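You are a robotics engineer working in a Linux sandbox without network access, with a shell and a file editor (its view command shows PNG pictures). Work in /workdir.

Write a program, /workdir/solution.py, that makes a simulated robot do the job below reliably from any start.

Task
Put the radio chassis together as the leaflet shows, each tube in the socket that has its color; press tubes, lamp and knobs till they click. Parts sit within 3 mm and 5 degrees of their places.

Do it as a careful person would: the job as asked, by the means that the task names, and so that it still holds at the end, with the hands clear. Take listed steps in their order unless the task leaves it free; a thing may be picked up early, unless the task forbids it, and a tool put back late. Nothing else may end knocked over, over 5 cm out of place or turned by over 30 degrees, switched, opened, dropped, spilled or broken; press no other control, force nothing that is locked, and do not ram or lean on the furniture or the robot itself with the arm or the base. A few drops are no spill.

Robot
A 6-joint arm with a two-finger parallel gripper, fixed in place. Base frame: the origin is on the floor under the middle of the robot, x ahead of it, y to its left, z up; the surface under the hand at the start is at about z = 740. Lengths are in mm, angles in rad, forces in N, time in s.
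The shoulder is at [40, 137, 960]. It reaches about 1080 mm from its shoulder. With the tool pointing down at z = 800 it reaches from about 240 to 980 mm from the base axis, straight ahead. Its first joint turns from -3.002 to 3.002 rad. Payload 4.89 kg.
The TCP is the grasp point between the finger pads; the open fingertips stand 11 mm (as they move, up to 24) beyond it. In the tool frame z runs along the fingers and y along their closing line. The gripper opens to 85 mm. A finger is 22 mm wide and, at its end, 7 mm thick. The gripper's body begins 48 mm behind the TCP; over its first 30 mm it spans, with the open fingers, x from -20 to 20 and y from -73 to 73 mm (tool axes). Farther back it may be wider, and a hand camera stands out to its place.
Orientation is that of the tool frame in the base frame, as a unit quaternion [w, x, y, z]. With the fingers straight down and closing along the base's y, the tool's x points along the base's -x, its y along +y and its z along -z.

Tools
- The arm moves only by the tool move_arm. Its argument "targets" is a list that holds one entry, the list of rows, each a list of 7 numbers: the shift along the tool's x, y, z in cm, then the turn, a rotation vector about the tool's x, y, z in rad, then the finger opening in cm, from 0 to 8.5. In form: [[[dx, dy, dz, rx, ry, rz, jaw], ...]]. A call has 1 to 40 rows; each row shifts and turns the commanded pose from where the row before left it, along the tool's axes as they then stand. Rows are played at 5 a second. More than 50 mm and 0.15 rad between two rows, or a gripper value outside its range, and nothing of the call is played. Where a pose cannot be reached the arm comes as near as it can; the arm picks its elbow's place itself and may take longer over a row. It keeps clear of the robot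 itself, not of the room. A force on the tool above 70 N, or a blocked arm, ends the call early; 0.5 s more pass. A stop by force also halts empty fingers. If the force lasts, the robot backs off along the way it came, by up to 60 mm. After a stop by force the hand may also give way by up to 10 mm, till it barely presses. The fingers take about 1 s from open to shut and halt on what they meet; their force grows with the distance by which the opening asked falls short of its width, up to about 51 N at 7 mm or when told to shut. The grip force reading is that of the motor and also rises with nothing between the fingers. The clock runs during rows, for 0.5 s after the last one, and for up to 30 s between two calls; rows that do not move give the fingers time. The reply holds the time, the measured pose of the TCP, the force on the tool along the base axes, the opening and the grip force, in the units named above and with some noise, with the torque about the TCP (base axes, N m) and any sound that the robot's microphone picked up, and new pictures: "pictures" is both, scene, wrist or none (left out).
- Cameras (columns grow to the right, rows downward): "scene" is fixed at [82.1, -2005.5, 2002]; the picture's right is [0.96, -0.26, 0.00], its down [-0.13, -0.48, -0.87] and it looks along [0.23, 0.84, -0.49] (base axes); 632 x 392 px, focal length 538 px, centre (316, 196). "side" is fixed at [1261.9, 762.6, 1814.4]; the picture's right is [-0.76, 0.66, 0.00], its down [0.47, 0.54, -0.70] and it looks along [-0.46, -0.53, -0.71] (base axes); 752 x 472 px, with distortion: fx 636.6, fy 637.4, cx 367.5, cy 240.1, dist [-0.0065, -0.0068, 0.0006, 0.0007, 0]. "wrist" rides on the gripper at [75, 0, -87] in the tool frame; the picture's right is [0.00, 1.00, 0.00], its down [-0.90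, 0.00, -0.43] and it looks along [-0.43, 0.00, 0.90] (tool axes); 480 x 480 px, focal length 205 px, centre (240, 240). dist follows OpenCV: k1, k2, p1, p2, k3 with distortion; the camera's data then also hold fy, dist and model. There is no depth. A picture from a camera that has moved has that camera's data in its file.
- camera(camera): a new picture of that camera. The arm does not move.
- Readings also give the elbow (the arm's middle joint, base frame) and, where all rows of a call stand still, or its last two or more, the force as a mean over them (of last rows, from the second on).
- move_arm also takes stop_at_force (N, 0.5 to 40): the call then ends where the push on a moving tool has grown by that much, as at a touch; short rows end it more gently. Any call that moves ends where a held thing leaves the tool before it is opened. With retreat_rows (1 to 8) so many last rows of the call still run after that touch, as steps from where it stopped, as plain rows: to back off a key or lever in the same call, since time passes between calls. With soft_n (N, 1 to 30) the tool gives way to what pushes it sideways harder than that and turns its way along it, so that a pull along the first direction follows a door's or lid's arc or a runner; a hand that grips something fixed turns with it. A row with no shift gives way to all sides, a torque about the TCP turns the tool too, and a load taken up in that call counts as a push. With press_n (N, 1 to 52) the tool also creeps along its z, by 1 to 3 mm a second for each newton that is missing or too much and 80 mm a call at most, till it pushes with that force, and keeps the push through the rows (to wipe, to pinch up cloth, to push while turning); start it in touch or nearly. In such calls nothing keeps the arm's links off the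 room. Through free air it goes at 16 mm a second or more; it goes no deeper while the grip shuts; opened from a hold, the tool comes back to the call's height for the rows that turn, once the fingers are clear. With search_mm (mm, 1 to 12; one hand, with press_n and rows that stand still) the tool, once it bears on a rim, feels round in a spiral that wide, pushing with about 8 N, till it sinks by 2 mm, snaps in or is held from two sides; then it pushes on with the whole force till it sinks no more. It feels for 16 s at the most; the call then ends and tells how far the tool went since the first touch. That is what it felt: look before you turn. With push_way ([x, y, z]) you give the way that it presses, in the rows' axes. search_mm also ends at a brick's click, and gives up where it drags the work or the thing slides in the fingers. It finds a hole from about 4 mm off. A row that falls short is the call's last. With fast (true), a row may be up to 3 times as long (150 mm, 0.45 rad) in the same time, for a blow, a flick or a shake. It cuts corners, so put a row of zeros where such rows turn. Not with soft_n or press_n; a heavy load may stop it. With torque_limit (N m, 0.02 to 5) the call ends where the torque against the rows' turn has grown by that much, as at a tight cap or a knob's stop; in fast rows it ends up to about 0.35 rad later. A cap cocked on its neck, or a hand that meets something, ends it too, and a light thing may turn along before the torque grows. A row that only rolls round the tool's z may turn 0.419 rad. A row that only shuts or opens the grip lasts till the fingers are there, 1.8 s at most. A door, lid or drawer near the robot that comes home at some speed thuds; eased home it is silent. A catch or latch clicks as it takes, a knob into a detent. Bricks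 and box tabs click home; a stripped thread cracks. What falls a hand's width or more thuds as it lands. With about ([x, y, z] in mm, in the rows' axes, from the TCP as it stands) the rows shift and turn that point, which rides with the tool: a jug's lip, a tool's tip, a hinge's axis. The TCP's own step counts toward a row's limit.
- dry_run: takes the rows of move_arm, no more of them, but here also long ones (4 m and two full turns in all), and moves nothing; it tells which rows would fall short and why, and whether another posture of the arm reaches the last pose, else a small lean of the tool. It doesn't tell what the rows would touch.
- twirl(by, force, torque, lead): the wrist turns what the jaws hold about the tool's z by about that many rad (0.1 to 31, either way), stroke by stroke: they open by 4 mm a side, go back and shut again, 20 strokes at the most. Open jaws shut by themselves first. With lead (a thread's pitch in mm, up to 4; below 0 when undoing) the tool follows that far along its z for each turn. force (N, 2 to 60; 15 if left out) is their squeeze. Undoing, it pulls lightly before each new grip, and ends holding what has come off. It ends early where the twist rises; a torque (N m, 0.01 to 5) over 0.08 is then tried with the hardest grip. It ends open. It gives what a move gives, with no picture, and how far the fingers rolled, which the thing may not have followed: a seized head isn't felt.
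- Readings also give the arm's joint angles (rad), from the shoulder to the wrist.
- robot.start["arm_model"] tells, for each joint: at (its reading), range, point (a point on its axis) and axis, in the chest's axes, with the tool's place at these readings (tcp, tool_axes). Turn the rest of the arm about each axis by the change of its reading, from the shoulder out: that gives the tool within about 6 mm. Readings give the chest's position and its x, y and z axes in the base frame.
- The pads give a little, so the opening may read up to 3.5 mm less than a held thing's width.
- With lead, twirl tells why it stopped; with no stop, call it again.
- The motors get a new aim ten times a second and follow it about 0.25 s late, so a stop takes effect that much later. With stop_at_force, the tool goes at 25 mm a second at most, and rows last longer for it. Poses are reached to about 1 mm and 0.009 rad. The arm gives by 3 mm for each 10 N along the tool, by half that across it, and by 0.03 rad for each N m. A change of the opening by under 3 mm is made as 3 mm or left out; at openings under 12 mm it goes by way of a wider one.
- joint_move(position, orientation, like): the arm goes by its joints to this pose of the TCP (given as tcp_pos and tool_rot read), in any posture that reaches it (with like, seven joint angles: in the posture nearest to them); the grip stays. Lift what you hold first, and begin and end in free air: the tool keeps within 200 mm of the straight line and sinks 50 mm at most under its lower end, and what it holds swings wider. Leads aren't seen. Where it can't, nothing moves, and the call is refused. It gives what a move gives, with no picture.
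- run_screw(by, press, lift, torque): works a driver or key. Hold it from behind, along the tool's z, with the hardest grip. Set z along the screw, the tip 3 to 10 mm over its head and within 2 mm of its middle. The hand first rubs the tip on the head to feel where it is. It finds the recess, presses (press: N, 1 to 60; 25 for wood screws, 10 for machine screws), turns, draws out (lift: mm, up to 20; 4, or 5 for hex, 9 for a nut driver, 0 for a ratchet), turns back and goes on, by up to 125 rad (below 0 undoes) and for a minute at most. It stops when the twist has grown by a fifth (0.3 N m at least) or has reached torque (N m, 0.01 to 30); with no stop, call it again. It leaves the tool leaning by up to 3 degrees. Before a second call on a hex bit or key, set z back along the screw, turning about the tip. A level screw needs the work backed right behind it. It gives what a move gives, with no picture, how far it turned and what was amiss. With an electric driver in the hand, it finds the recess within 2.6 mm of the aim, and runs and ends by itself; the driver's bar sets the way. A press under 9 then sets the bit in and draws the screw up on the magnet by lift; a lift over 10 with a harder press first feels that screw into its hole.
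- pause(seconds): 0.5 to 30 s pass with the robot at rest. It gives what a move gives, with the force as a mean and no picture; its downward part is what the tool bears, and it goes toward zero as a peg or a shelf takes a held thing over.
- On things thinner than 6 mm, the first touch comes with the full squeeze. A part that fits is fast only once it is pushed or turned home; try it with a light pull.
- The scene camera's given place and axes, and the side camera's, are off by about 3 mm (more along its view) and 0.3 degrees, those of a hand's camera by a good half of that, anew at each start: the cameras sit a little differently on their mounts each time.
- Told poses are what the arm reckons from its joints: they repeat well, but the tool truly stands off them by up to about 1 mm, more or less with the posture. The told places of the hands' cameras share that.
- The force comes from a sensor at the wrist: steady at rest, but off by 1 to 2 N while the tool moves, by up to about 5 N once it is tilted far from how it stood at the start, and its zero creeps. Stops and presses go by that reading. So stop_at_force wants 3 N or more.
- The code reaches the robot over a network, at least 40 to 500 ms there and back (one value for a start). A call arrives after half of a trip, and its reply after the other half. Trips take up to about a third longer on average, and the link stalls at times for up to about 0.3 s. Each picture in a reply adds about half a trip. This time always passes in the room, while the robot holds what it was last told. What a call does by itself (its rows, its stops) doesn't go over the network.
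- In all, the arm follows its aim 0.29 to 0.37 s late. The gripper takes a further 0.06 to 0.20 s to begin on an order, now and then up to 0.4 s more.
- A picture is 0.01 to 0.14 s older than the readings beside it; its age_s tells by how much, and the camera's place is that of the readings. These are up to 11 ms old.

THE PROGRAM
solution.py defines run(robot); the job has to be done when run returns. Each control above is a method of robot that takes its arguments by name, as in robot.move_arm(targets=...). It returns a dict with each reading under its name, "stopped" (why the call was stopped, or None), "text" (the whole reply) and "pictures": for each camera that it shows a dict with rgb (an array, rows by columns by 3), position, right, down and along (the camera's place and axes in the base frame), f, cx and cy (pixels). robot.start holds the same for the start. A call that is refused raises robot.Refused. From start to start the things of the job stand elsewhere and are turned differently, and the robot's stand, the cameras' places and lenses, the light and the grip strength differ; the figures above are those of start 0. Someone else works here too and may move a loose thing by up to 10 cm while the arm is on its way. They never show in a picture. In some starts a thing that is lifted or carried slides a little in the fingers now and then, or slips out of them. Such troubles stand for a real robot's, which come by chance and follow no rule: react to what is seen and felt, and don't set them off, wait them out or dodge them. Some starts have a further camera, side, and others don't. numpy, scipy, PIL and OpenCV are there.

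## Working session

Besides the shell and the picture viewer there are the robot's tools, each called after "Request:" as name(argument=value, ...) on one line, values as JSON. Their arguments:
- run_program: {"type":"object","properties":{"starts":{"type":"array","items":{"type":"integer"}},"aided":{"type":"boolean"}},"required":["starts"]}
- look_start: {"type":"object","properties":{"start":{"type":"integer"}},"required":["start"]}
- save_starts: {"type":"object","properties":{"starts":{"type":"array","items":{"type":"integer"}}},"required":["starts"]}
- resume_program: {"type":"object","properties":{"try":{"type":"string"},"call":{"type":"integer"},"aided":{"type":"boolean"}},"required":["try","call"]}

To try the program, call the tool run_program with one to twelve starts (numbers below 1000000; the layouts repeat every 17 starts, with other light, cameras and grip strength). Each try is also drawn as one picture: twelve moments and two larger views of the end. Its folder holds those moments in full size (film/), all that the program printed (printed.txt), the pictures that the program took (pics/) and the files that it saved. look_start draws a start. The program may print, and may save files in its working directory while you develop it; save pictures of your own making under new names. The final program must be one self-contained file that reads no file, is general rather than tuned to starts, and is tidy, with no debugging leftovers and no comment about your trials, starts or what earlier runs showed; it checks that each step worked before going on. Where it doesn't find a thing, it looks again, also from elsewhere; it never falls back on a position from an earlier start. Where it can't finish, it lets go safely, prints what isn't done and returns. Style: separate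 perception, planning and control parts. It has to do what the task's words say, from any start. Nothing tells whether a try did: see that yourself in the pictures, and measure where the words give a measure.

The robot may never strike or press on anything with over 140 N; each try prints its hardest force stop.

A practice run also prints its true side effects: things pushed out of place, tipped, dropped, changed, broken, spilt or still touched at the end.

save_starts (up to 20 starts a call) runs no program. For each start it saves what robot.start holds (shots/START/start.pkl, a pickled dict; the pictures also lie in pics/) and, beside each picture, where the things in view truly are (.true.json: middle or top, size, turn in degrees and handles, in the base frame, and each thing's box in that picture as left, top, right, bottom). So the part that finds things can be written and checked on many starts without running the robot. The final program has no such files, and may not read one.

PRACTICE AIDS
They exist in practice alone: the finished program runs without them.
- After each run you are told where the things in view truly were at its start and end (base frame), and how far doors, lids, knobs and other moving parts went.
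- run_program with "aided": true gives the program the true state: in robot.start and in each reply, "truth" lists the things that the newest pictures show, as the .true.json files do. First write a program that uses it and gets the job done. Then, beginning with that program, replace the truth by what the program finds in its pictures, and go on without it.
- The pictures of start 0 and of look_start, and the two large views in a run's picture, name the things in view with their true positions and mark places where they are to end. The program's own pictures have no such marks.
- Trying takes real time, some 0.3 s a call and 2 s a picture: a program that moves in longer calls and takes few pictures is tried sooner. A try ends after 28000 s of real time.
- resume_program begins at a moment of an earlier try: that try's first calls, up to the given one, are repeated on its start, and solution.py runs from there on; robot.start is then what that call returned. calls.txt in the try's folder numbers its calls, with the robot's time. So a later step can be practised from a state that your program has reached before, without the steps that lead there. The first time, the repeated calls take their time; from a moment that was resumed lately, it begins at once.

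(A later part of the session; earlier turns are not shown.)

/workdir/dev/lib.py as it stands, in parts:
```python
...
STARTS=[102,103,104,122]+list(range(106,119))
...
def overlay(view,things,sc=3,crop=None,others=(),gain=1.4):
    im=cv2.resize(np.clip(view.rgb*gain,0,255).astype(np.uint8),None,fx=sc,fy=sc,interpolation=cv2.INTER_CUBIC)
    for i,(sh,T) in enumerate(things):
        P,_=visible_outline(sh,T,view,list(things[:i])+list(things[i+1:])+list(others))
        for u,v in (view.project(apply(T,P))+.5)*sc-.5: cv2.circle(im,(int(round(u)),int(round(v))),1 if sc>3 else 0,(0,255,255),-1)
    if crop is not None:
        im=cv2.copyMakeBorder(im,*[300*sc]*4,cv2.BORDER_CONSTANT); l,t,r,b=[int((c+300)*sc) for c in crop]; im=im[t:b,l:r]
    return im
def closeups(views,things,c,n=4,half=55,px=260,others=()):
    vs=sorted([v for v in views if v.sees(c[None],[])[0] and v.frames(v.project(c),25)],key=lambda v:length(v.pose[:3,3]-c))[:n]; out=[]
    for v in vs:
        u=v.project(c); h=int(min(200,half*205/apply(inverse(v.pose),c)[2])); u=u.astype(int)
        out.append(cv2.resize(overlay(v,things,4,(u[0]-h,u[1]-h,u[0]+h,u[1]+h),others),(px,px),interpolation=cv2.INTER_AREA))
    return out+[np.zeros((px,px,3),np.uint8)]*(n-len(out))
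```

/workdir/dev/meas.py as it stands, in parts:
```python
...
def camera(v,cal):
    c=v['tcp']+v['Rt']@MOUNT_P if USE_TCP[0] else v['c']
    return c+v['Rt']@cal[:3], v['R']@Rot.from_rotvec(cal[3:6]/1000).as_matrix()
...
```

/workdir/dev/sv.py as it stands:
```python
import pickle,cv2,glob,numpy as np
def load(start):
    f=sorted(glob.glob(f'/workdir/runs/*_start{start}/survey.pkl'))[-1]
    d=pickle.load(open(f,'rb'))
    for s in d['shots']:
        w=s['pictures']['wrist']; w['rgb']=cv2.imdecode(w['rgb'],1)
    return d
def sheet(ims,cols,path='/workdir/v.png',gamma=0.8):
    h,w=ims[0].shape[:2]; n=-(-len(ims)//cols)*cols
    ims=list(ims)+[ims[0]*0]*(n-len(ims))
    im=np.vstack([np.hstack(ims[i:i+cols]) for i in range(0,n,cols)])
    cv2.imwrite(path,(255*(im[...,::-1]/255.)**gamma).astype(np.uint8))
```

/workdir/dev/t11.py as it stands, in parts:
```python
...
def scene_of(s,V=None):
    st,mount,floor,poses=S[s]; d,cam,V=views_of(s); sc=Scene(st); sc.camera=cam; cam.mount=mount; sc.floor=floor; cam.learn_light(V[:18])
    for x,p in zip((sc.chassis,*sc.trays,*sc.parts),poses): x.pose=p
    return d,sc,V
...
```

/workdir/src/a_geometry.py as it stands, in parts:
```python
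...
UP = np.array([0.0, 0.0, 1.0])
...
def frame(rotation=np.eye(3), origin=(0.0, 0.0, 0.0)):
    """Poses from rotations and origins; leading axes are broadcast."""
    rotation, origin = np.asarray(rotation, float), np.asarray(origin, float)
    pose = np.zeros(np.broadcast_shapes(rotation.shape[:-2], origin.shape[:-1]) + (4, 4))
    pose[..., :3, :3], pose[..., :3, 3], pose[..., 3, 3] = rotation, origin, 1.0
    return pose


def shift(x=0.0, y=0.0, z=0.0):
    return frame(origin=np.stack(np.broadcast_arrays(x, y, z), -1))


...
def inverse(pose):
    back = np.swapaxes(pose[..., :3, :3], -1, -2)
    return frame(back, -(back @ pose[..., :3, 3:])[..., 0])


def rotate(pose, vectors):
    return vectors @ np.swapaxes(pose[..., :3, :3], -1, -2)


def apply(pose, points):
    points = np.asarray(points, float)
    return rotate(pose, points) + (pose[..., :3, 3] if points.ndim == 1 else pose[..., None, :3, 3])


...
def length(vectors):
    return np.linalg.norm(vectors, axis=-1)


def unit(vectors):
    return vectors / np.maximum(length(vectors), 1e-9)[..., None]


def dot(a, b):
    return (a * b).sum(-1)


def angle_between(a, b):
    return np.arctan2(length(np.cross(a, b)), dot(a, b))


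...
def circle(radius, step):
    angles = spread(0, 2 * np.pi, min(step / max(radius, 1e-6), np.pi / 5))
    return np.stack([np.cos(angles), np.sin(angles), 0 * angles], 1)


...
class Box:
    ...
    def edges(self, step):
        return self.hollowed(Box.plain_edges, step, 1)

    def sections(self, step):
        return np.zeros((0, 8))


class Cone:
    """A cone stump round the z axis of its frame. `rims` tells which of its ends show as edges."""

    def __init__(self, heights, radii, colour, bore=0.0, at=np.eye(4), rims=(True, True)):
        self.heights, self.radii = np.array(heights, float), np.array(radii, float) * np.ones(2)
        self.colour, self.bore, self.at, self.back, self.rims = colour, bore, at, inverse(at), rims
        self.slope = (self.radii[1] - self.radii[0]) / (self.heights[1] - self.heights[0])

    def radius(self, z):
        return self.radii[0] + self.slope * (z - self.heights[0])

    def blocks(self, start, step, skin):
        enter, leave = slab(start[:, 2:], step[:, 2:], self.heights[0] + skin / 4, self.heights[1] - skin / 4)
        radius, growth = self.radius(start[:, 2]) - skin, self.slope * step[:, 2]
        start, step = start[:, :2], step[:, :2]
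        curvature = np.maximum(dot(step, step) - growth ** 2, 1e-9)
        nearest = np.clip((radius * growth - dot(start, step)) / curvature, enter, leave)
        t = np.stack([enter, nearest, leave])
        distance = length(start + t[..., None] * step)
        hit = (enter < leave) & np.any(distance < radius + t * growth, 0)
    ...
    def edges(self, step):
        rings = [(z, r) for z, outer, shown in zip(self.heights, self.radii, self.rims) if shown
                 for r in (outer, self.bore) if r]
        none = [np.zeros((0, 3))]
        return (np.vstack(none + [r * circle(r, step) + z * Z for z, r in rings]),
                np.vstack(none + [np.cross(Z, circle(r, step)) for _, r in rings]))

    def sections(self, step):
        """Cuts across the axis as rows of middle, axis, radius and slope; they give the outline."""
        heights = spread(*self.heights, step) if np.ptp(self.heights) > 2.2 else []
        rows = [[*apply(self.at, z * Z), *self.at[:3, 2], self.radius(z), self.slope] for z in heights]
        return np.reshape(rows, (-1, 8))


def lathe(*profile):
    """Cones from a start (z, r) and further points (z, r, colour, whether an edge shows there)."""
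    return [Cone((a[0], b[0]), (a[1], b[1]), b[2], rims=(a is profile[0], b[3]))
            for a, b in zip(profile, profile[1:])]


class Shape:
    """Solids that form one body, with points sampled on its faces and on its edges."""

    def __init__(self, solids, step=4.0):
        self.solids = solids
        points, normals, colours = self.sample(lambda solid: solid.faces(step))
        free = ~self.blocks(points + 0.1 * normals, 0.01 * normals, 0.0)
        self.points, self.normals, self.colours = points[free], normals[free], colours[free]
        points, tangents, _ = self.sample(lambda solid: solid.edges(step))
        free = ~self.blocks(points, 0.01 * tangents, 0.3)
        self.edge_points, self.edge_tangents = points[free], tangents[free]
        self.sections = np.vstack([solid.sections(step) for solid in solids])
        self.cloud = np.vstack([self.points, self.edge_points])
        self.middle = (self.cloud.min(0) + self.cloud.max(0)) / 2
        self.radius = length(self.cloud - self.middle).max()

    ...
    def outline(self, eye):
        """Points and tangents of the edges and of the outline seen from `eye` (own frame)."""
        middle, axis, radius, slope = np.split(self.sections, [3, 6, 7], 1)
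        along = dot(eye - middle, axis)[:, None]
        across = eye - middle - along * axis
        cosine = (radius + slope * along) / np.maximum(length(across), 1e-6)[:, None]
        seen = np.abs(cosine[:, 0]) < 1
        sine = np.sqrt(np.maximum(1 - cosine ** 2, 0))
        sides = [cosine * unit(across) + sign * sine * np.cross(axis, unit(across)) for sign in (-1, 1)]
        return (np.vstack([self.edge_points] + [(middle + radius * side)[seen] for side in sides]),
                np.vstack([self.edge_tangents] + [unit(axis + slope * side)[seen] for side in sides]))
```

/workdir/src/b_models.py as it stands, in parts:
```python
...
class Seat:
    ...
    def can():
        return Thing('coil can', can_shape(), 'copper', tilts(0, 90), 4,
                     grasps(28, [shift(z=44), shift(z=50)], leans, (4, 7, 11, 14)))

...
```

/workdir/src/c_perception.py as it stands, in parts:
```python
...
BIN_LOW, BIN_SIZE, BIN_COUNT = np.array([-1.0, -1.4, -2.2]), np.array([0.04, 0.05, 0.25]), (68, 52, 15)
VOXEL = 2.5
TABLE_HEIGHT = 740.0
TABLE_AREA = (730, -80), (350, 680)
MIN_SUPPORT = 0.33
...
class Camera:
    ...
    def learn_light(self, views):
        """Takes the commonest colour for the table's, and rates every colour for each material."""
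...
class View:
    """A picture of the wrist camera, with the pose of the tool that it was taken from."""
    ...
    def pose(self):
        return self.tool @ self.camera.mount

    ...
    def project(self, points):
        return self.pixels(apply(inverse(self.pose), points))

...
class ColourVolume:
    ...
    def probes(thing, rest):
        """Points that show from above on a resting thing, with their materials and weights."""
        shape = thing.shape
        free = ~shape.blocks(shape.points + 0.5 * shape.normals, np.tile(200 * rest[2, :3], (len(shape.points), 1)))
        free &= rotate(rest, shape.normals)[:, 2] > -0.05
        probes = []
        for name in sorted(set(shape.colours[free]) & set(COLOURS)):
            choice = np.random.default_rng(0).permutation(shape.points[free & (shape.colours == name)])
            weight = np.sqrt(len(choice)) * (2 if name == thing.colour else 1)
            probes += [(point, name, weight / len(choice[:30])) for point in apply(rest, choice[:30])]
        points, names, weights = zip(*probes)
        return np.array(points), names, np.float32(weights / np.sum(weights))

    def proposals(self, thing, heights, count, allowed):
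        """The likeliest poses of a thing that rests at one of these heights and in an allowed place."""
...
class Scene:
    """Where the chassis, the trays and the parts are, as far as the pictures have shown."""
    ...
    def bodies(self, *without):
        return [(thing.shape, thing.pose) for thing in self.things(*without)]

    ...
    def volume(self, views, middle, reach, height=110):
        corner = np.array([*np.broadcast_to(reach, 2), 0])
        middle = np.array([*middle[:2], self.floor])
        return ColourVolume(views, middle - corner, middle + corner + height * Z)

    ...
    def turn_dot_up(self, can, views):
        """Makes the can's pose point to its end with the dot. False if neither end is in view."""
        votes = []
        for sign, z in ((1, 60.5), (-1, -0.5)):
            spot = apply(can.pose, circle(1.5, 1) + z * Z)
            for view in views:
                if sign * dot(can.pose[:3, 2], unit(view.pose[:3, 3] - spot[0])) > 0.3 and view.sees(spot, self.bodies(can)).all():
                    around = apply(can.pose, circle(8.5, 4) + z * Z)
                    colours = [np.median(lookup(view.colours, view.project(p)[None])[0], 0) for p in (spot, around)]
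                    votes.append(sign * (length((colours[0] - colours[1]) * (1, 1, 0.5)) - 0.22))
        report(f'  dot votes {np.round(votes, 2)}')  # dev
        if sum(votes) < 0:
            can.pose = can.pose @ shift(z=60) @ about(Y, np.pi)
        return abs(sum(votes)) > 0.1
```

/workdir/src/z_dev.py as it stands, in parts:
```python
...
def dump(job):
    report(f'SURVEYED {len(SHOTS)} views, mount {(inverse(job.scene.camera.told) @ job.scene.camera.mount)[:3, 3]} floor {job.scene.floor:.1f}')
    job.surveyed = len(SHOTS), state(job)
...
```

View /workdir/runs/011_start102/film.png

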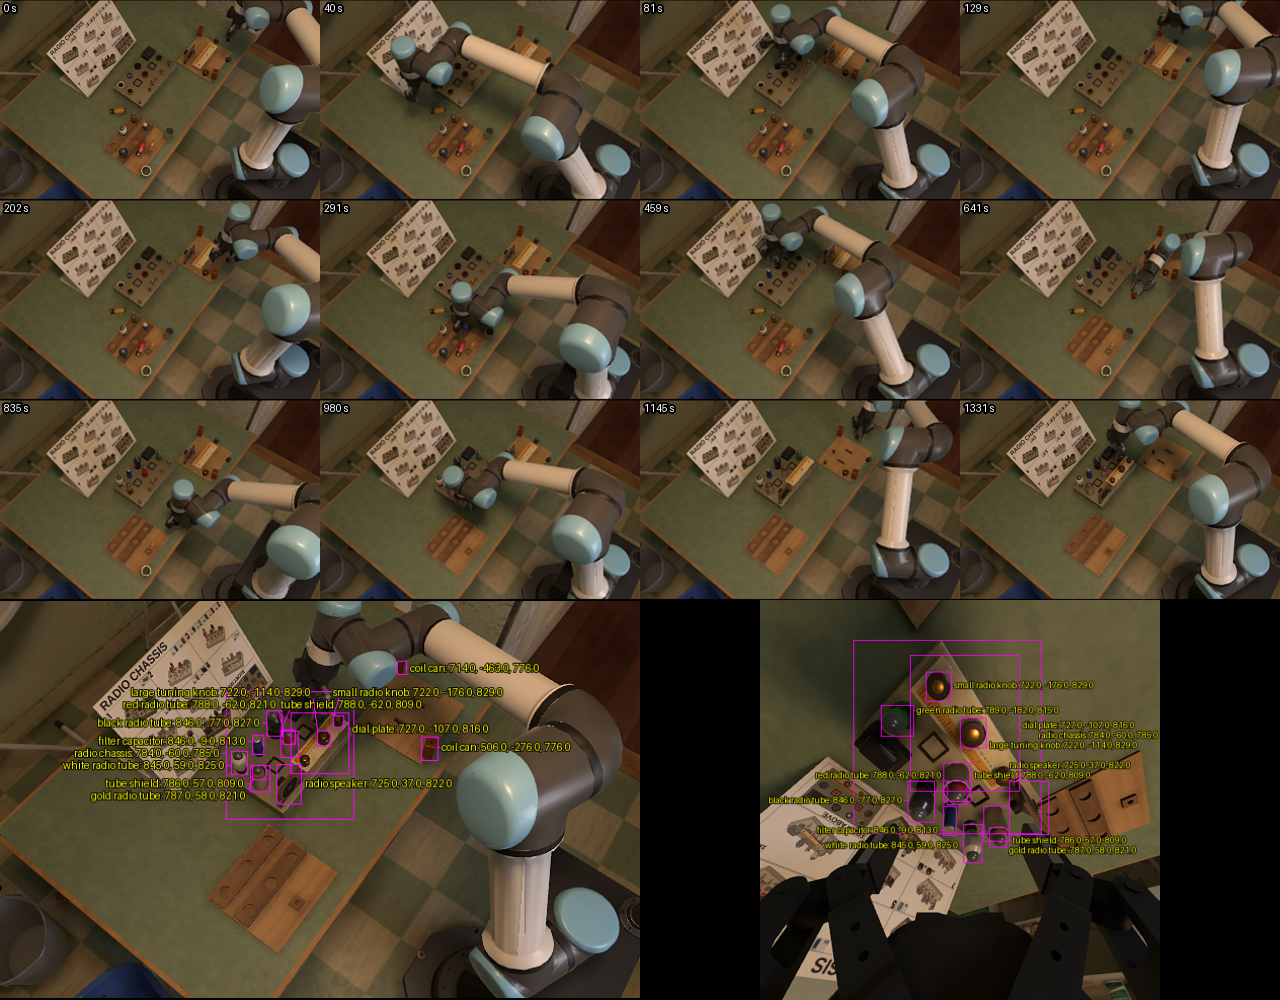

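```bash
cd /workdir/runs/011_start102 && ls && grep -v '^    ' log.txt | cut -c1-150 | head -150
```

```text
calls.txt
film
film.png
log.txt
pics
printed.txt
solution.py
views.pkl
  chassis [0.64, 0.24, 0.24, 0.0, 0.0, 0.0]
  tube tray [0.46, 0.5, 0.13, 0.12, 0.12, 0.16, 0.13, 0.19]
  parts tray [0.11, 0.1, 0.08, 0.14, 0.16, 0.48, 0.11, 0.08]
  found dial plate 1.12 [ 609.7 -355.   763. ] tilt 0.4 az -2 yaw 0.1
  track dial plate True 0.93 n1644 foot [ 0.1 -0.   0. ] deg [-0.  -0.4 -0. ]
  found speaker 0.92 [ 685.8 -296.9  789.7] tilt 1.5 az -12 yaw 0.1
  track speaker True 0.73 n1240 foot [ 0. -0. -0.] deg [-0. -0.  0.]
  found coil can 1.08 [ 714.4 -463.   778.2] tilt 0.2 az -159 yaw 18.2
  track coil can True 0.82 n577 foot [-0.4  0.   0.3] deg [-0.1  0.2 -0.5]
  found coil can 0.92 [ 506.1 -276.4  779.4] tilt 0.4 az 151 yaw 107.8
  track coil can True 0.74 n583 foot [-0.2  0.1  0.3] deg [0.2 0.3 0.3]
  found capacitor 0.91 [614.1 157.8 782.6] tilt 2.1 az -32 yaw 0.7
  track capacitor True 0.69 n374 foot [ 1.7 -1.1  0.2] deg [-1.1 -1.8  0. ]
  found red tube 0.91 [574.1 244.9 763.8] tilt 86.7 az -76 yaw -6.4
  track red tube True 0.74 n507 foot [-0. -0.  0.] deg [-0.1 -0.   0.1]
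  found green tube 0.00 none
  found gold tube 1.03 [777.2 164.  757. ] tilt 88.1 az -138 yaw 156.4
  track gold tube True 0.79 n469 foot [ 0. -0. -0.] deg [-0.  0. -0.]
  found white tube 0.82 [684.7 235.3 791.8] tilt 1.6 az -9 yaw 3.8
  track white tube True 0.75 n227 foot [ 1.5 -0.3  0.2] deg [-0.2 -1.5  0. ]
  found black tube 0.84 [614.5 312.2 793.3] tilt 1.5 az 61 yaw -5.7
  track black tube True 0.63 n210 foot [1.1 1.9 0.2] deg [ 1.3 -0.7  0. ]
  found lamp 0.79 [546.  193.8 756.2] tilt 90.3 az 90 yaw -7.4
  track lamp True 0.61 n314 foot [ 0.  -0.1  0.4] deg [-1.5  0.   0.1]
  found large knob 0.91 [ 551.9 -269.5  758.4] tilt 1.8 az 159 yaw 130.1
  track large knob True 0.78 n238 foot [-0.3  0.2 -0.3] deg [0.6 1.6 0. ]
  found small knob 1.03 [ 613.7 -478.   755.4] tilt 21.4 az -86 yaw -21.6
  track small knob True 0.78 n220 foot [0.6 0.2 0. ] deg [ 0.7 -1.6 -0.7]
  found small knob 1.02 [ 497.7 -411.7  755.6] tilt 22.1 az 180 yaw 162.6
  track small knob True 0.88 n218 foot [ 0.  -0.  -0.1] deg [ 0.2 -0.3  0.1]
  found shield 0.85 [494.  316.9 775.9] tilt 14.0 az -179 yaw 138.6
  track shield True 0.83 n620 foot [-0.  0. -0.] deg [0. 0. 0.]
  found shield 0.76 [513.3 120.6 775.5] tilt 13.6 az -124 yaw -122.6
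  track shield True 0.75 n576 foot [-0. -0. -0.] deg [-0.  0. -0.]
  adjust tube tray [0.18, 0.52, 0.52, 0.52, 0.47, 0.47] [606.1 235.1 749.9] tilt 0.0 az 160 yaw 0.1
  adjust parts tray [0.77, 0.56, 0.56, 0.56, 0.56, 0.56] [ 609.5 -355.   758.1] tilt 0.0 az -103 yaw 0.1
  found green tube 0.66 [683.6 156.6 776.5] tilt 8.9 az 26 yaw 0.2
  track green tube True 0.48 n228 foot [ 0.1  0.2 -0.3] deg [ 0.3 -0.2 -0. ]
  adjust tube tray [0.18, 0.54, 0.54, 0.54, 0.49, 0.49] [606.2 235.1 749.9] tilt 0.0 az 165 yaw 0.1
  adjust parts tray [0.58, 0.79, 0.79, 0.78, 0.79, 0.79] [ 609.5 -355.1  758.1] tilt 0.0 az -114 yaw 0.1
SURVEYED 48 views, mount [-0.6   1.83 -0.19] floor 742.9
  track capacitor True 0.78 n148 foot [ 0.1 -0.6  0.1] deg [-0. -0.  0.]
PLAN capacitor [614.9 156.7 782.9] tilt 0.0 az 69 yaw -0.1 lean 0>0 seat cost 0.0 open 37 w 21
  track capacitor True 0.76 n220 foot [-0.1  0.   0.1] deg [-0. -0.  0.]
  chassis 0.71 n1064 foot [ 0.2 -0.3 -0.1] deg [-0. -0.  0.]
  held capacitor 0.71 n59 foot [0.5 0.1 0.5] deg [-0.  -0.1  0. ]
  TOUCH capacitor [0.14 0.18 8.67]
  FELT capacitor [ 0.64  1.08 -1.73]
  PRESSED capacitor [ 0.64  1.08 -1.73] clicks 0 F [-0.9   0.    7.05]
  HOME capacitor [ 0.64  1.38 -1.73] F [-5.66 -5.46  2.12]
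  track capacitor True 0.70 n77 foot [-0.3 -0.2  0.7] deg [ 0.7  0.1 -0. ]
  SEATED capacitor foot [ 0.4  0.5 -1. ] deg [0. 0. 0.]
  track coil can True 0.81 n192 foot [-0.1  0.   0.6] deg [ 0.   0.  -0.1]
  dot votes [-0.22 -0.22]
TROUBLE coil can: there is no way to take it
  track coil can True 0.78 n191 foot [-0.1  0.5 -1.1] deg [0.  0.  2.3]
  dot votes [-0.22 -0.22]
TROUBLE coil can: there is no way to take it
  track coil can True 0.79 n171 foot [ 0.1 -0.  -0.3] deg [-0.   0.3  0. ]
  dot votes [0.22 0.22]
TROUBLE coil can: there is no way to take it
  track coil can True 0.75 n173 foot [0.1 0.  0.8] deg [0.1 0.7 0. ]
  dot votes [0.22 0.21]
TROUBLE coil can: there is no way to take it
  track black tube True 0.65 n57 foot [ 0.  -0.2 -0.6] deg [-0.  0. -0.]
PLAN black tube [615.1 312.8 792.9] tilt 0.0 az 30 yaw -5.9 lean 0>0 seat cost 0.0 open 54 w 38
  track black tube True 0.63 n95 foot [-0.2  0.1  0.5] deg [ 0.  0. -0.]
  chassis 0.65 n1010 foot [-0.2  0.2  0.1] deg [-0. -0.  0.]
  held black tube 0.57 n84 foot [ 0.6 -0.2 -0. ] deg [ 0.   0.6 -0. ]
  TOUCH black tube [-0.47 -0.27  1.21]
  PRESSED black tube [-0.27 -0.27 -0.09] clicks 1 F [-5.48  0.87 18.09]
  HOME black tube [-0.27 -0.27 -0.09] F [-5.15  0.58  3.28]
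  track black tube True 0.66 n56 foot [-1.   1.1  0.1] deg [ 0.7  0.9 -0. ]
  SEATED black tube foot [-1.5  0.6  0.1] deg [0.4 1.2 0. ]
  track white tube True 0.80 n59 foot [ 0.  -0.1 -0.3] deg [ 0. -0.  0.]
PLAN white tube [685.1 235.1 791.7] tilt 0.0 az 23 yaw 3.7 lean 0>0 seat cost 0.0 open 51 w 35
  track white tube True 0.76 n106 foot [0.1 0.  0. ] deg [-0.  0.  0.]
  chassis 0.75 n806 foot [ 0.3 -0.4 -0.2] deg [-0. -0. -0.]
  held white tube 0.66 n75 foot [ 0.8 -0.   0.1] deg [-0.1  0.7 -0. ]
  TOUCH white tube [-0.56 -0.11  1.69]
  PRESSED white tube [-0.16  0.19  0.19] clicks 1 F [-4.06  1.09 18.21]
  HOME white tube [-0.26  0.19  0.19] F [-0.08  0.15  3.02]
  track white tube True 0.62 n59 foot [-1.  -0.4 -0.5] deg [-0.5  1.3  0. ]
  SEATED white tube foot [-1.4 -0.1 -0.3] deg [-0.4  1.4 -0. ]
  track green tube True 0.58 n94 foot [0.3 2.1 1.8] deg [ 4.1 -1.2 -0.5]
PLAN green tube [683.3 156.4 778.2] tilt 6.6 az -4 yaw 0.4 lean 7>0 seat cost 0.0 open 43 w 27
  track green tube True 0.54 n139 foot [-2.4  0.8  0.1] deg [ 1.   2.7 -0.1]
  chassis 0.76 n646 foot [-0.3  0.4  0.3] deg [-0.  0. -0.]
  held green tube 0.52 n65 foot [-7.2 -0.3 -1.6] deg [-0.4 -6.6 -0. ]
  chassis 0.77 n666 foot [ 0.1 -0.  -0.1] deg [ 0. -0.  0.]
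  held green tube 0.57 n64 foot [-0.1 -0.2  0.1] deg [-0.  -0.2  0. ]
  TOUCH green tube [-0.05 -0.32 -1.51]
  PRESSED green tube [ 1.05 -0.92 -2.91] clicks 1 F [-2.14 -0.19 17.78]
  HOME green tube [ 1.05 -0.92 -2.91] F [ 0.4  -1.28  3.88]
  track green tube True 0.65 n63 foot [-2.2  0.9 -0.5] deg [0.5 3.  0. ]
  SEATED green tube foot [-1.  -0.  -3.4] deg [ 0.5  2.7 -0. ]
  track red tube True 0.74 n163 foot [ 0.2  0.1 -0.6] deg [-0.2 -0.1 -0.6]
PLAN red tube [573.9 244.9 763.4] tilt 86.5 az -77 yaw -8.5 lean 11>75 stage cost 4.1 open 45 w 29
  track red tube True 0.70 n249 foot [-0.2  0.3  0.3] deg [1.6 0.4 0.6]
  held red tube 0.70 n73 foot [ 1.5 -0.4 -2. ] deg [0.1 0.2 0.4]
  DOWN [-0.24 -0.04 -0.53]
  track red tube True 0.60 n148 foot [-0.5  3.7  0.3] deg [-0.4 -0.4  0. ]
PLAN red tube [607.4 -60.7 781.6] tilt 0.0 az 1 yaw 99.8 lean 0>0 seat cost 0.0 open 45 w 29
  track red tube True 0.69 n226 foot [-0.4  0.5 -0.7] deg [ 0.3  0.6 -0. ]
  chassis 0.71 n890 foot [-0.2 -0.1 -0.1] deg [-0.  0. -0.]
  held red tube 0.67 n74 foot [-0.   0.3  0. ] deg [-0.1  0.  -0. ]
  TOUCH red tube [-0.23  0.3   0.68]
  PRESSED red tube [-0.13  0.3  -0.82] clicks 1 F [-1.53  2.13 18.58]
  HOME red tube [-0.13  0.4  -0.82] F [1.62 0.99 4.09]
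  track red tube True 0.57 n72 foot [ 0.5 -0.5 -0.2] deg [-0.  0.  0.]
  SEATED red tube foot [ 0.4 -0.  -1. ] deg [ 0.  0. -0.]
  track gold tube True 0.81 n167 foot [ 0.2 -0.5 -0.2] deg [-0.7  0.8 -0.2]
PLAN gold tube [777.3 163.6 757.5] tilt 86.9 az -138 yaw 167.8 lean 44>45 seat cost 3.2 open 39 w 29
  track gold tube True 0.76 n239 foot [0.1 0.3 0.2] deg [ 1.1 -1.2  0.1]
  chassis 0.63 n897 foot [-0.2  1.5 -0.8] deg [ 0.  0. -0.]
  held gold tube 0.77 n29 foot [ 1.7  0.3 -2.5] deg [-0.2 -0.3 -0.2]
  chassis 0.64 n905 foot [ 0.   0.2 -0.1] deg [0. 0. 0.]
  held gold tube 0.78 n29 foot [ 0.  0. -0.] deg [-0.  0. -0.]
  TOUCH gold tube [0.49 0.39 3.32]
  PRESSED gold tube [-0.21  0.39  1.62] clicks 1 F [-4.48  2.08 18.68]
  HOME gold tube [-0.11  0.19  1.72] F [-2.49  2.31  2.17]
  track gold tube True 0.78 n63 foot [ 0.   2.2 -0.4] deg [ 1.7 -0.2  0. ]
  SEATED gold tube foot [-0.1  2.   1.4] deg [ 1.3 -0.2 -0. ]
  track shield False 0.07 n200 foot [1.1 1.3 0.8] deg [3.2 0.3 0.5]
  found shield 0.70 [509.8  57.8 771.5] tilt 0.3 az 67 yaw -90.6
  track shield True 0.70 n518 foot [ 0.1  0.3 -0. ] deg [ 0.3 -0.1 -0. ]
  track shield True 0.76 n226 foot [-0.1 -0.1 -0.3] deg [ 0. -0.  0.]
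PLAN shield [509.8  57.7 771.2] tilt 0.0 az -138 yaw -90.5 lean 0>0 seat cost 0.1 open 56 w 40
  track shield True 0.78 n337 foot [0.  0.1 0.3] deg [ 0. -0. -0.]
  chassis 0.67 n955 foot [ 0.3 -1.5  0.7] deg [-0.  0.  0.]
  held shield 0.80 n87 foot [-0.  -0.  -0.1] deg [ 0.  -0.2 -0. ]
  TOUCH shield [-0.09 -0.07  0.05]
  PRESSED shield [-0.09 -0.07  0.05] clicks 0 F [0.09 0.07 0.66]
  HOME shield [-0.09 -0.07  0.05] F [0.09 0.07 0.66]
  track shield True 0.77 n97 foot [0.  0.1 0. ] deg [-0.2 -0.1 -0. ]
  SEATED shield foot [-0.2  0.3  0.1] deg [0. 0. 0.]
  track shield True 0.81 n201 foot [ 0.1  0.1 -0.7] deg [-0.  -0.2 -0. ]
PLAN shield [494.1 317.1 775.2] tilt 14.2 az -179 yaw 138.6 lean 14>0 seat cost 0.1 open 56 w 40
  track shield True 0.82 n313 foot [-0.   0.1 -0.1] deg [ 0. -0.  0.]
  chassis 0.68 n647 foot [-0.  -0.4 -0.1] deg [-0.  0.  0.]
  held shield 0.77 n83 foot [-0.5  0.1 -0.7] deg [-0.1 -0.  -0. ]
  TOUCH shield [-0.22 -0.46 -0.08]
  PRESSED shield [-0.22 -0.46 -0.08] clicks 0 F [ 0.36 -0.1   0.62]
  HOME shield [-0.22 -0.46 -0.08] F [ 0.36 -0.1   0.62]
  track shield True 0.74 n94 foot [-0.1  0.1  0.5] deg [0.1 0.  0. ]
  SEATED shield foot [-0.3 -0.4  0.5] deg [ 0.  0. -0.]
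  track lamp True 0.68 n110 foot [ 0.3 -0.3  0.3] deg [-0.7  0.1  1.7]
PLAN lamp [545.9 193.3 756.3] tilt 92.5 az 91 yaw -36.1 lean 62>30 seat cost 3.0 open 30 w 14
  track lamp True 0.54 n166 foot [-0.4 -0.   0.2] deg [-0.5 -0.1 -1.3]
  chassis 0.67 n731 foot [-1.  -0.1  0.1] deg [-0.   0.  -0.1]
```

```bash
cd /workdir/dev && cat > rv.py <<'E'
"""helpers for recorded runs"""
from lib import *
import lib
LOG=[]; lib.report=LOG.append
class Run:
    def __init__(s,name):
        s.dir=sorted(glob.glob(f'/workdir/runs/{name}' if '_' in str(name) else f'/workdir/runs/*_start{name}'))[-1]
        s.d=d=pickle.load(open(s.dir+'/views.pkl','rb')); s.start=d['start']; s.sc=Scene(s.start); s.cache={}; s.n=len(d['shots'])
        s.sc.camera.learn_light([s.view(k) for k in range(9)])
    def view(s,k):
        if k not in s.cache:
            r=dict(s.d['shots'][k]); w=dict(r['pictures']['wrist']); w['rgb']=cv2.imdecode(w['rgb'],1); r['pictures']={'wrist':w}; s.cache[k]=View(r,s.sc.camera)
        return s.cache[k]
    def at(s,k):
        st=s.d['surveyed'][1] if k=='s' else s.d['end'] if k=='e' else s.d['shots'][k]['state']; sc=s.sc
        sc.camera.mount=st['mount'].copy(); sc.floor=st['floor']
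        for x,p in zip((sc.chassis,*sc.trays,*sc.parts),st['poses']): x.pose=p
        for x,i in zip(sc.seats,st['seats']): x.part=None if i is None else sc.parts[i]
        s.held=None if st['held'] is None else sc.parts[st['held']]; s.grip=st['grip']
        return sc
    def part(s,name,i=0): return [p for p in s.sc.parts if name in p.name][i]
    def crop(s,k,c,half=60,px=300,model=True,after=1):
        sc=s.at(min(k+after,s.n-1)); v=s.view(k); u=v.project(c).astype(int); h=int(min(230,half*205/apply(inverse(v.pose),c)[2]))
        return cv2.resize(overlay(v,sc.bodies() if model else [],4,(u[0]-h,u[1]-h,u[0]+h,u[1]+h)),(px,px),interpolation=cv2.INTER_AREA)
E
cat > t15.py <<'E'
from rv import *
r=Run(102); sc=r.at('s'); ims=[]
V=[r.view(k) for k in range(48,66)]
for i in (0,1):
    c=r.part('can',i).middle; ims+=closeups(V,[],c,3,45,260)
sheet(ims,6)
E
python t15.py; cd ../runs/011_start102; grep -v '^    ' log.txt | cut -c1-130 | tail -n +151 | grep -v chassis
```

```text
  held lamp 0.79 n46 foot [-3.6  0.2 -1.7] deg [-0.4 -6.7  0.3]
  held lamp 0.81 n46 foot [-0.   0.1  0. ] deg [-0. -0.  0.]
  TOUCH lamp [-0.72 -0.16  0.26]
  PRESSED lamp [-1.02 -0.26 -1.14] clicks 1 F [-5.74  0.03 13.23]
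  HOME lamp [-0.92 -0.26 -1.04] F [-0.28 -0.14  2.31]
  track lamp True 0.75 n44 foot [-0.8  0.3 -0.2] deg [0.9 0.9 0. ]
  SEATED lamp foot [-1.5  0.2 -1.1] deg [1.1 0.7 0. ]
  track speaker True 0.73 n421 foot [ 0.2 -0.1 -0.5] deg [ 0.2 -0.1  0.1]
PLAN speaker [ 685.9 -297.1  789.2] tilt 1.5 az -18 yaw 0.2 lean 1>0 seat cost 0.1 open 21 w 5
  track speaker True 0.73 n514 foot [ 0.  -0.1 -0.1] deg [-0.2  0.  -0.2]
  held speaker 0.73 n62 foot [0.1 0.  0. ] deg [-0.1 -0.  -0.1]
  TOUCH speaker [ 0.18 -0.13 -1.  ]
  PRESSED speaker [ 0.18 -0.13 -1.  ] clicks 0 F [-0.13  0.55  1.24]
  HOME speaker [ 0.18 -0.13 -1.  ] F [-0.13  0.55  1.24]
  track speaker True 0.62 n114 foot [0.6 0.1 0.8] deg [-0.   0.1 -0.8]
  SEATED speaker foot [ 0.9  0.  -0.2] deg [ 0.   0.  -0.9]
  track dial plate True 0.88 n559 foot [-0.  -0.3  0.1] deg [-0.  0.  0.]
PLAN dial plate [ 609.7 -355.3  763.1] tilt 0.0 az 49 yaw 0.1 lean 0>0 seat cost 0.1 open 66 w 50
  track dial plate True 0.89 n793 foot [ 0.1  0.1 -0.1] deg [0. 0. 0.]
  held dial plate 0.85 n161 foot [-0.1  0.1  0.1] deg [-0.  -0.3 -0. ]
  TOUCH dial plate [ 0.23 -0.24  0.36]
  PRESSED dial plate [ 0.23 -0.24  0.36] clicks 0 F [0.44 0.19 0.33]
  HOME dial plate [ 0.23 -0.24  0.36] F [0.44 0.19 0.33]
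  track dial plate True 0.89 n228 foot [-0.1  0.4 -0. ] deg [-0.1  0.1  0.1]
  SEATED dial plate foot [0.2 0.2 0.3] deg [ 0.   0.  -0.1]
  track small knob True 0.92 n72 foot [-0.5 -0.3 -0. ] deg [-1.   0.7  0.3]
PLAN small knob [ 613.6 -478.1  755.4] tilt 21.0 az -88 yaw -21.5 lean 21>0 seat cost 0.4 open 41 w 25
  track small knob True 0.81 n107 foot [ 0.  -0.1 -0.1] deg [0.6 0.3 0.1]
  held small knob 0.81 n30 foot [ 0.5  0.  -2.2] deg [-0.1 -0.4  0. ]
  TOUCH small knob [ 0.14  0.14 12.47]
  FELT small knob [-0.66  0.24  4.87]
  PRESSED small knob [-0.76  0.54  2.87] clicks 1 F [-6.87  2.92 25.26]
  HOME small knob [-0.66  0.44  2.87] F [-1.27  0.42  2.81]
  track small knob True 0.85 n35 foot [-0.1 -0.   0. ] deg [ 0.4  0.4 -0. ]
  SEATED small knob foot [-0.6  0.2  2.9] deg [ 0.  0. -0.]
  track large knob True 0.89 n85 foot [-0.4  0.5 -0.5] deg [1.1 1.6 0. ]
PLAN large knob [ 551.7 -269.   757.5] tilt 1.9 az -35 yaw 130.6 lean 2>0 seat cost 0.3 open 48 w 32
  track large knob True 0.86 n124 foot [-0.  -0.1  0. ] deg [-0.2  0.2  0. ]
  held large knob 0.80 n42 foot [ 1.4  0.1 -2.6] deg [-0.1 -1.  -0. ]
  held large knob 0.79 n42 foot [ 0.  0. -0.] deg [-0. -0. -0.]
  TOUCH large knob [-0.79  0.31 11.88]
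  FELT large knob [-1.99  0.81  5.08]
  PRESSED large knob [-1.69  0.71  3.28] clicks 1 F [-4.96  0.84 19.9 ]
  HOME large knob [-1.59  0.71  3.18] F [ 0.23 -0.12  2.65]
  track large knob True 0.85 n43 foot [ 0.4 -0.1 -0.2] deg [-0.1  0.8  0. ]
  SEATED large knob foot [-0.8  0.7  3. ] deg [0. 0. 0.]
  track small knob True 0.94 n58 foot [ 0.2  0.2 -0. ] deg [ 1.4 -1.5  0.6]
PLAN small knob [ 497.7 -411.8  755.3] tilt 24.0 az -176 yaw 164.2 lean 24>0 seat cost 0.5 open 41 w 25
  track small knob True 0.81 n93 foot [ 0.1 -0.2 -0.6] deg [-0.4  0.1 -0.2]
  held small knob 0.93 n23 foot [ 3.6 -0.  -3.1] deg [ 0.2  5.  -0. ]
  held small knob 0.91 n23 foot [ 0.   0.  -0.1] deg [ 0.   0.1 -0. ]
  TOUCH small knob [-0.64  1.2   4.15]
  PRESSED small knob [-0.54  1.3   2.55] clicks 1 F [-4.75  4.54 25.3 ]
  HOME small knob [-0.44  1.2   2.55] F [0.15 4.38 4.14]
  track small knob True 0.91 n36 foot [ 0.3 -0.1  0.1] deg [ 0.2 -0.  -0. ]
  SEATED small knob foot [-0.2  1.   2.6] deg [0. 0. 0.]
```

View /workdir/v.png

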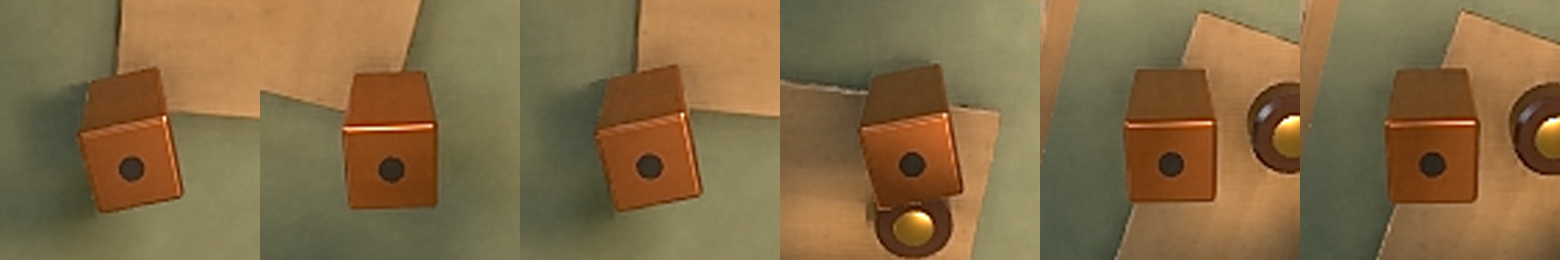

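```bash
cd /workdir/dev && grep -n -B14 -A22 'PLAN green' ../runs/011_start102/log.txt | grep view | tr '\n' ' '; cat > t16.py <<'E'
from rv import *
r=Run(102); sc=r.at('s'); g=r.part('green'); 
T=shift(685,157,sc.floor+6); c=apply(T,g.shape.middle); g.pose=T
V=[r.view(k) for k in range(48)]
ims=closeups(V,[(g.shape,T)],c,6,50,260,sc.bodies(g))
V=[r.view(k) for k in range(69,77)]
ims+=closeups(V,[(g.shape,T)],c,6,50,260,[])
sheet(ims,6)
V=[r.view(k) for k in range(28)]
vol=sc.volume(V,*TABLE_AREA); g.pose=None
for n in ('green','getter','bakelite'):
    i=np.round((c-vol.low)/VOXEL).astype(int); print(n,vol.layers[n][2:32:2,i[1],i[0]])
E
python t16.py
```

```text
347-    view 70 353-    view 71 356-    view 72 362-    view 73 369-    view 74 374-    view 75 green [-0.95 -0.38 -0.18  0.1   0.73  1.4   1.53  1.6   0.9  -0.92 -1.22 -1.24 -1.25 -1.23 -1.22]
getter [-1.06 -1.03 -1.04 -0.92 -0.66 -0.68 -0.45 -0.32  0.08  1.34  1.81  2.34  1.87  2.13  2.37]
bakelite [ 0.68 -0.04 -0.97 -1.25 -1.26 -1.27 -1.26 -1.26 -1.19 -1.11 -1.13 -1.23 -1.24 -1.19 -1.18]
```

View /workdir/v.png

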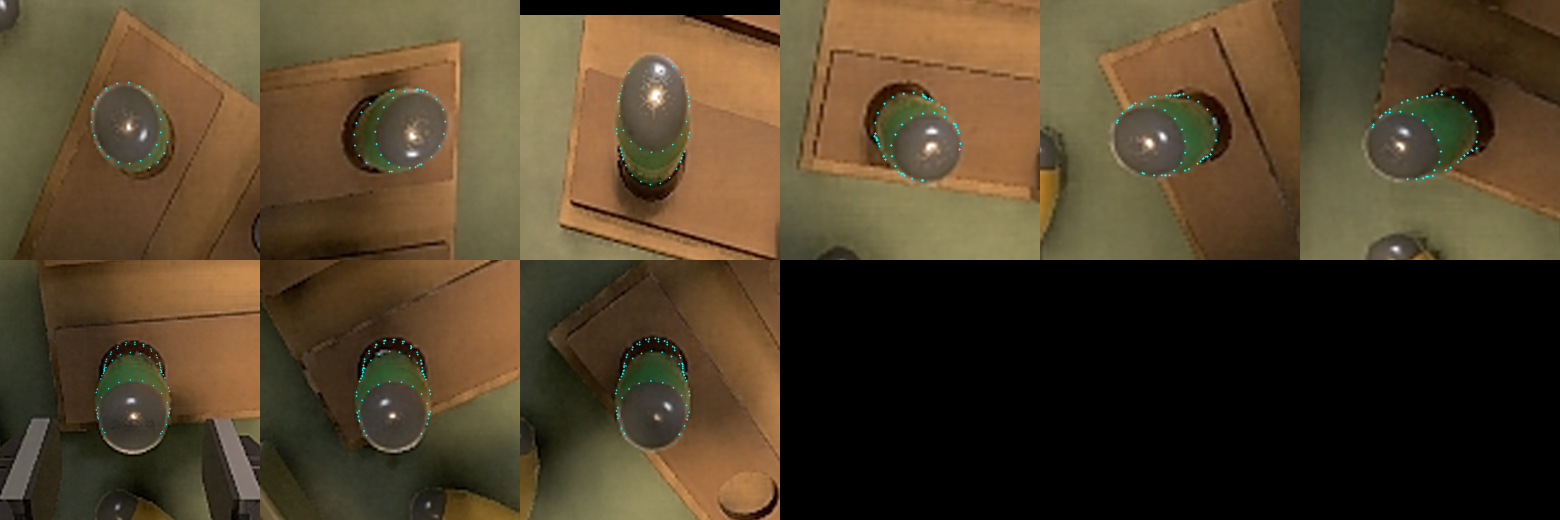

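```bash
cd /workdir && python - <<'E'
p='src/a_geometry.py'; s=open(p).read()
s=s.replace("""    def sections(self, step):
        return np.zeros((0, 8))

""","""    def sections(self, step):
        return np.zeros((0, 8))

    def creases(self, step):
        return np.zeros((0, 4, 3))

""")
s=s.replace('''    """A cone stump round the z axis of its frame. `rims` tells which of its ends show as edges."""

    def __init__(self, heights, radii, colour, bore=0.0, at=np.eye(4), rims=(True, True)):
        self.heights, self.radii = np.array(heights, float), np.array(radii, float) * np.ones(2)
        self.colour, self.bore, self.at, self.back, self.rims = colour, bore, at, inverse(at), rims
''','''    """A cone stump round the z axis of its frame.

    `rims` tells which of its ends show as edges; `next_slope` is that of a cone that carries on
    smoothly from its upper end.
    """

    def __init__(self, heights, radii, colour, bore=0.0, at=np.eye(4), rims=(True, True), next_slope=None):
        self.heights, self.radii = np.array(heights, float), np.array(radii, float) * np.ones(2)
        self.colour, self.bore, self.at, self.back, self.rims = colour, bore, at, inverse(at), rims
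        self.next_slope = next_slope
''')
s=s.replace('''        return np.reshape(rows, (-1, 8))


def lathe(*profile):
    """Cones from a start (z, r) and further points (z, r, colour, whether an edge shows there)."""
    return [Cone((a[0], b[0]), (a[1], b[1]), b[2], rims=(a is profile[0], b[3]))
            for a, b in zip(profile, profile[1:])]
''','''        return np.reshape(rows, (-1, 8))

    def creases(self, step):
        """Points, tangents and both normals along a smooth upper end, which shows only as an outline."""
        if self.rims[1] or self.next_slope is None:
            return np.zeros((0, 4, 3))
        out = circle(self.radii[1], step)
        vectors = [rotate(self.at, v) for v in (np.cross(Z, out), out - self.slope * Z, out - self.next_slope * Z)]
        return np.stack([apply(self.at, self.radii[1] * out + self.heights[1] * Z), *vectors], 1)


def lathe(*profile):
    """Cones from a start (z, r) and further points (z, r, colour, whether an edge shows there)."""
    pairs = list(zip(profile, profile[1:]))
    slopes = [(b[1] - a[1]) / (b[0] - a[0]) for a, b in pairs[1:]] + [-1e6]
    return [Cone((a[0], b[0]), (a[1], b[1]), b[2], rims=(a is profile[0], b[3]), next_slope=slope)
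            for (a, b), slope in zip(pairs, slopes)]
''')
s=s.replace("""        self.cloud = np.vstack""","""        self.creases = np.vstack([solid.creases(step) for solid in solids])
        self.cloud = np.vstack""")
s=s.replace("""        return (np.vstack([self.edge_points] + [(middle + radius * side)[seen] for side in sides]),
                np.vstack([self.edge_tangents] + [unit(axis + slope * side)[seen] for side in sides]))""",
"""        creases = self.creases[dot(self.creases[:, 2:], eye - self.creases[:, :1]).prod(1) < 0]
        return (np.vstack([self.edge_points, creases[:, 0]] + [(middle + radius * side)[seen] for side in sides]),
                np.vstack([self.edge_tangents, creases[:, 1]] + [unit(axis + slope * side)[seen] for side in sides]))""")
open(p,'w').write(s)
p='src/c_perception.py'; s=open(p).read()
s=s.replace("spot = apply(can.pose, circle(1.5, 1) + z * Z)","spot = apply(can.pose, 1.5 * circle(1.5, 1) + z * Z)").replace("around = apply(can.pose, circle(8.5, 4) + z * Z)","around = apply(can.pose, 8.5 * circle(8.5, 4) + z * Z)")
s=s.replace("""            choice = np.random.default_rng(0).permutation(shape.points[free & (shape.colours == name)])
""","""            inside = shape.points - (INSET if name != 'rim' else 0) * shape.normals
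            choice = np.random.default_rng(0).permutation(inside[free & (shape.colours == name)])
""").replace("VOXEL = 2.5\n","VOXEL = 2.5\nINSET = 2.5\n")
open(p,'w').write(s)
E
cd dev; cat > t17.py <<'E'
from t11 import *
R={}
for s in STARTS[int(sys.argv[1])::2]:
    d,sc,V=scene_of(s); vol=sc.volume(V,*TABLE_AREA)
    for p in sc.parts:
        if p.name in('dial plate','shield') : continue
        tr=[x for x in d['truth'] if x['name'].split()[-1] in p.name and (x['name'].split()[0] in p.name or p.name in('lamp','speaker','capacitor'))]
        if not tr: continue
        for ins in (0,2.5,4.5):
            lib.INSET=ins*(0.5 if p.name=='lamp' else 1)
            P=vol.proposals(p,sc.floor+np.array((0,6)),20,sc.near_trays)
            ok=[k for k,pose in enumerate(P) if any(length(apply(pose,p.shape.middle)-x['centre'])<7 and abs(np.degrees(angle_between(pose[:3,2],UP))-x['tilt'])<30 for x in tr)]
            R.setdefault((p.name,ins),[]).append(ok[0] if ok else 99)
pickle.dump(R,open(f'r{sys.argv[1]}.pkl','wb'))
E
export OMP_NUM_THREADS=1; python t17.py 0 & python t17.py 1; wait; python - <<'E'
import pickle
a,b=(pickle.load(open(f'r{k}.pkl','rb')) for k in (0,1))
for k in a: print(k,sorted([x for x in a[k]+b[k] if x>1]))
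E
python t16.py
```

```text
('speaker', 0) []
('speaker', 2.5) []
('speaker', 4.5) []
('coil can', 0) []
('coil can', 2.5) []
('coil can', 4.5) []
('capacitor', 0) []
('capacitor', 2.5) []
('capacitor', 4.5) []
('red tube', 0) []
('red tube', 2.5) []
('red tube', 4.5) []
('green tube', 0) []
('green tube', 2.5) []
('green tube', 4.5) []
('gold tube', 0) []
('gold tube', 2.5) []
('gold tube', 4.5) [99]
('white tube', 0) [10, 99, 99, 99]
('white tube', 2.5) []
('white tube', 4.5) []
('black tube', 0) [11, 14, 99, 99]
('black tube', 2.5) []
('black tube', 4.5) [2]
('lamp', 0) [14]
('lamp', 2.5) [2, 3, 7]
('lamp', 4.5) [2, 3, 6]
('large knob', 0) []
('large knob', 2.5) []
('large knob', 4.5) [3]
('small knob', 0) [2, 2, 2, 2, 2, 2, 3, 3, 3, 3, 4, 4, 4, 4, 4, 4, 4, 4, 5, 5, 5, 5, 6, 6, 7, 7, 10, 10]
('small knob', 2.5) [2, 2, 2, 2, 2, 2, 2, 2, 4, 4, 4, 4]
('small knob', 4.5) [2, 2, 2, 2, 2, 2, 2, 2, 3, 3, 3, 3]
green [-0.95 -0.38 -0.18  0.1   0.73  1.4   1.53  1.6   0.9  -0.92 -1.22 -1.24 -1.25 -1.23 -1.22]
getter [-1.06 -1.03 -1.04 -0.92 -0.66 -0.68 -0.45 -0.32  0.08  1.34  1.81  2.34  1.87  2.13  2.37]
bakelite [ 0.68 -0.04 -0.97 -1.25 -1.26 -1.27 -1.26 -1.26 -1.19 -1.11 -1.13 -1.23 -1.24 -1.19 -1.18]
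```

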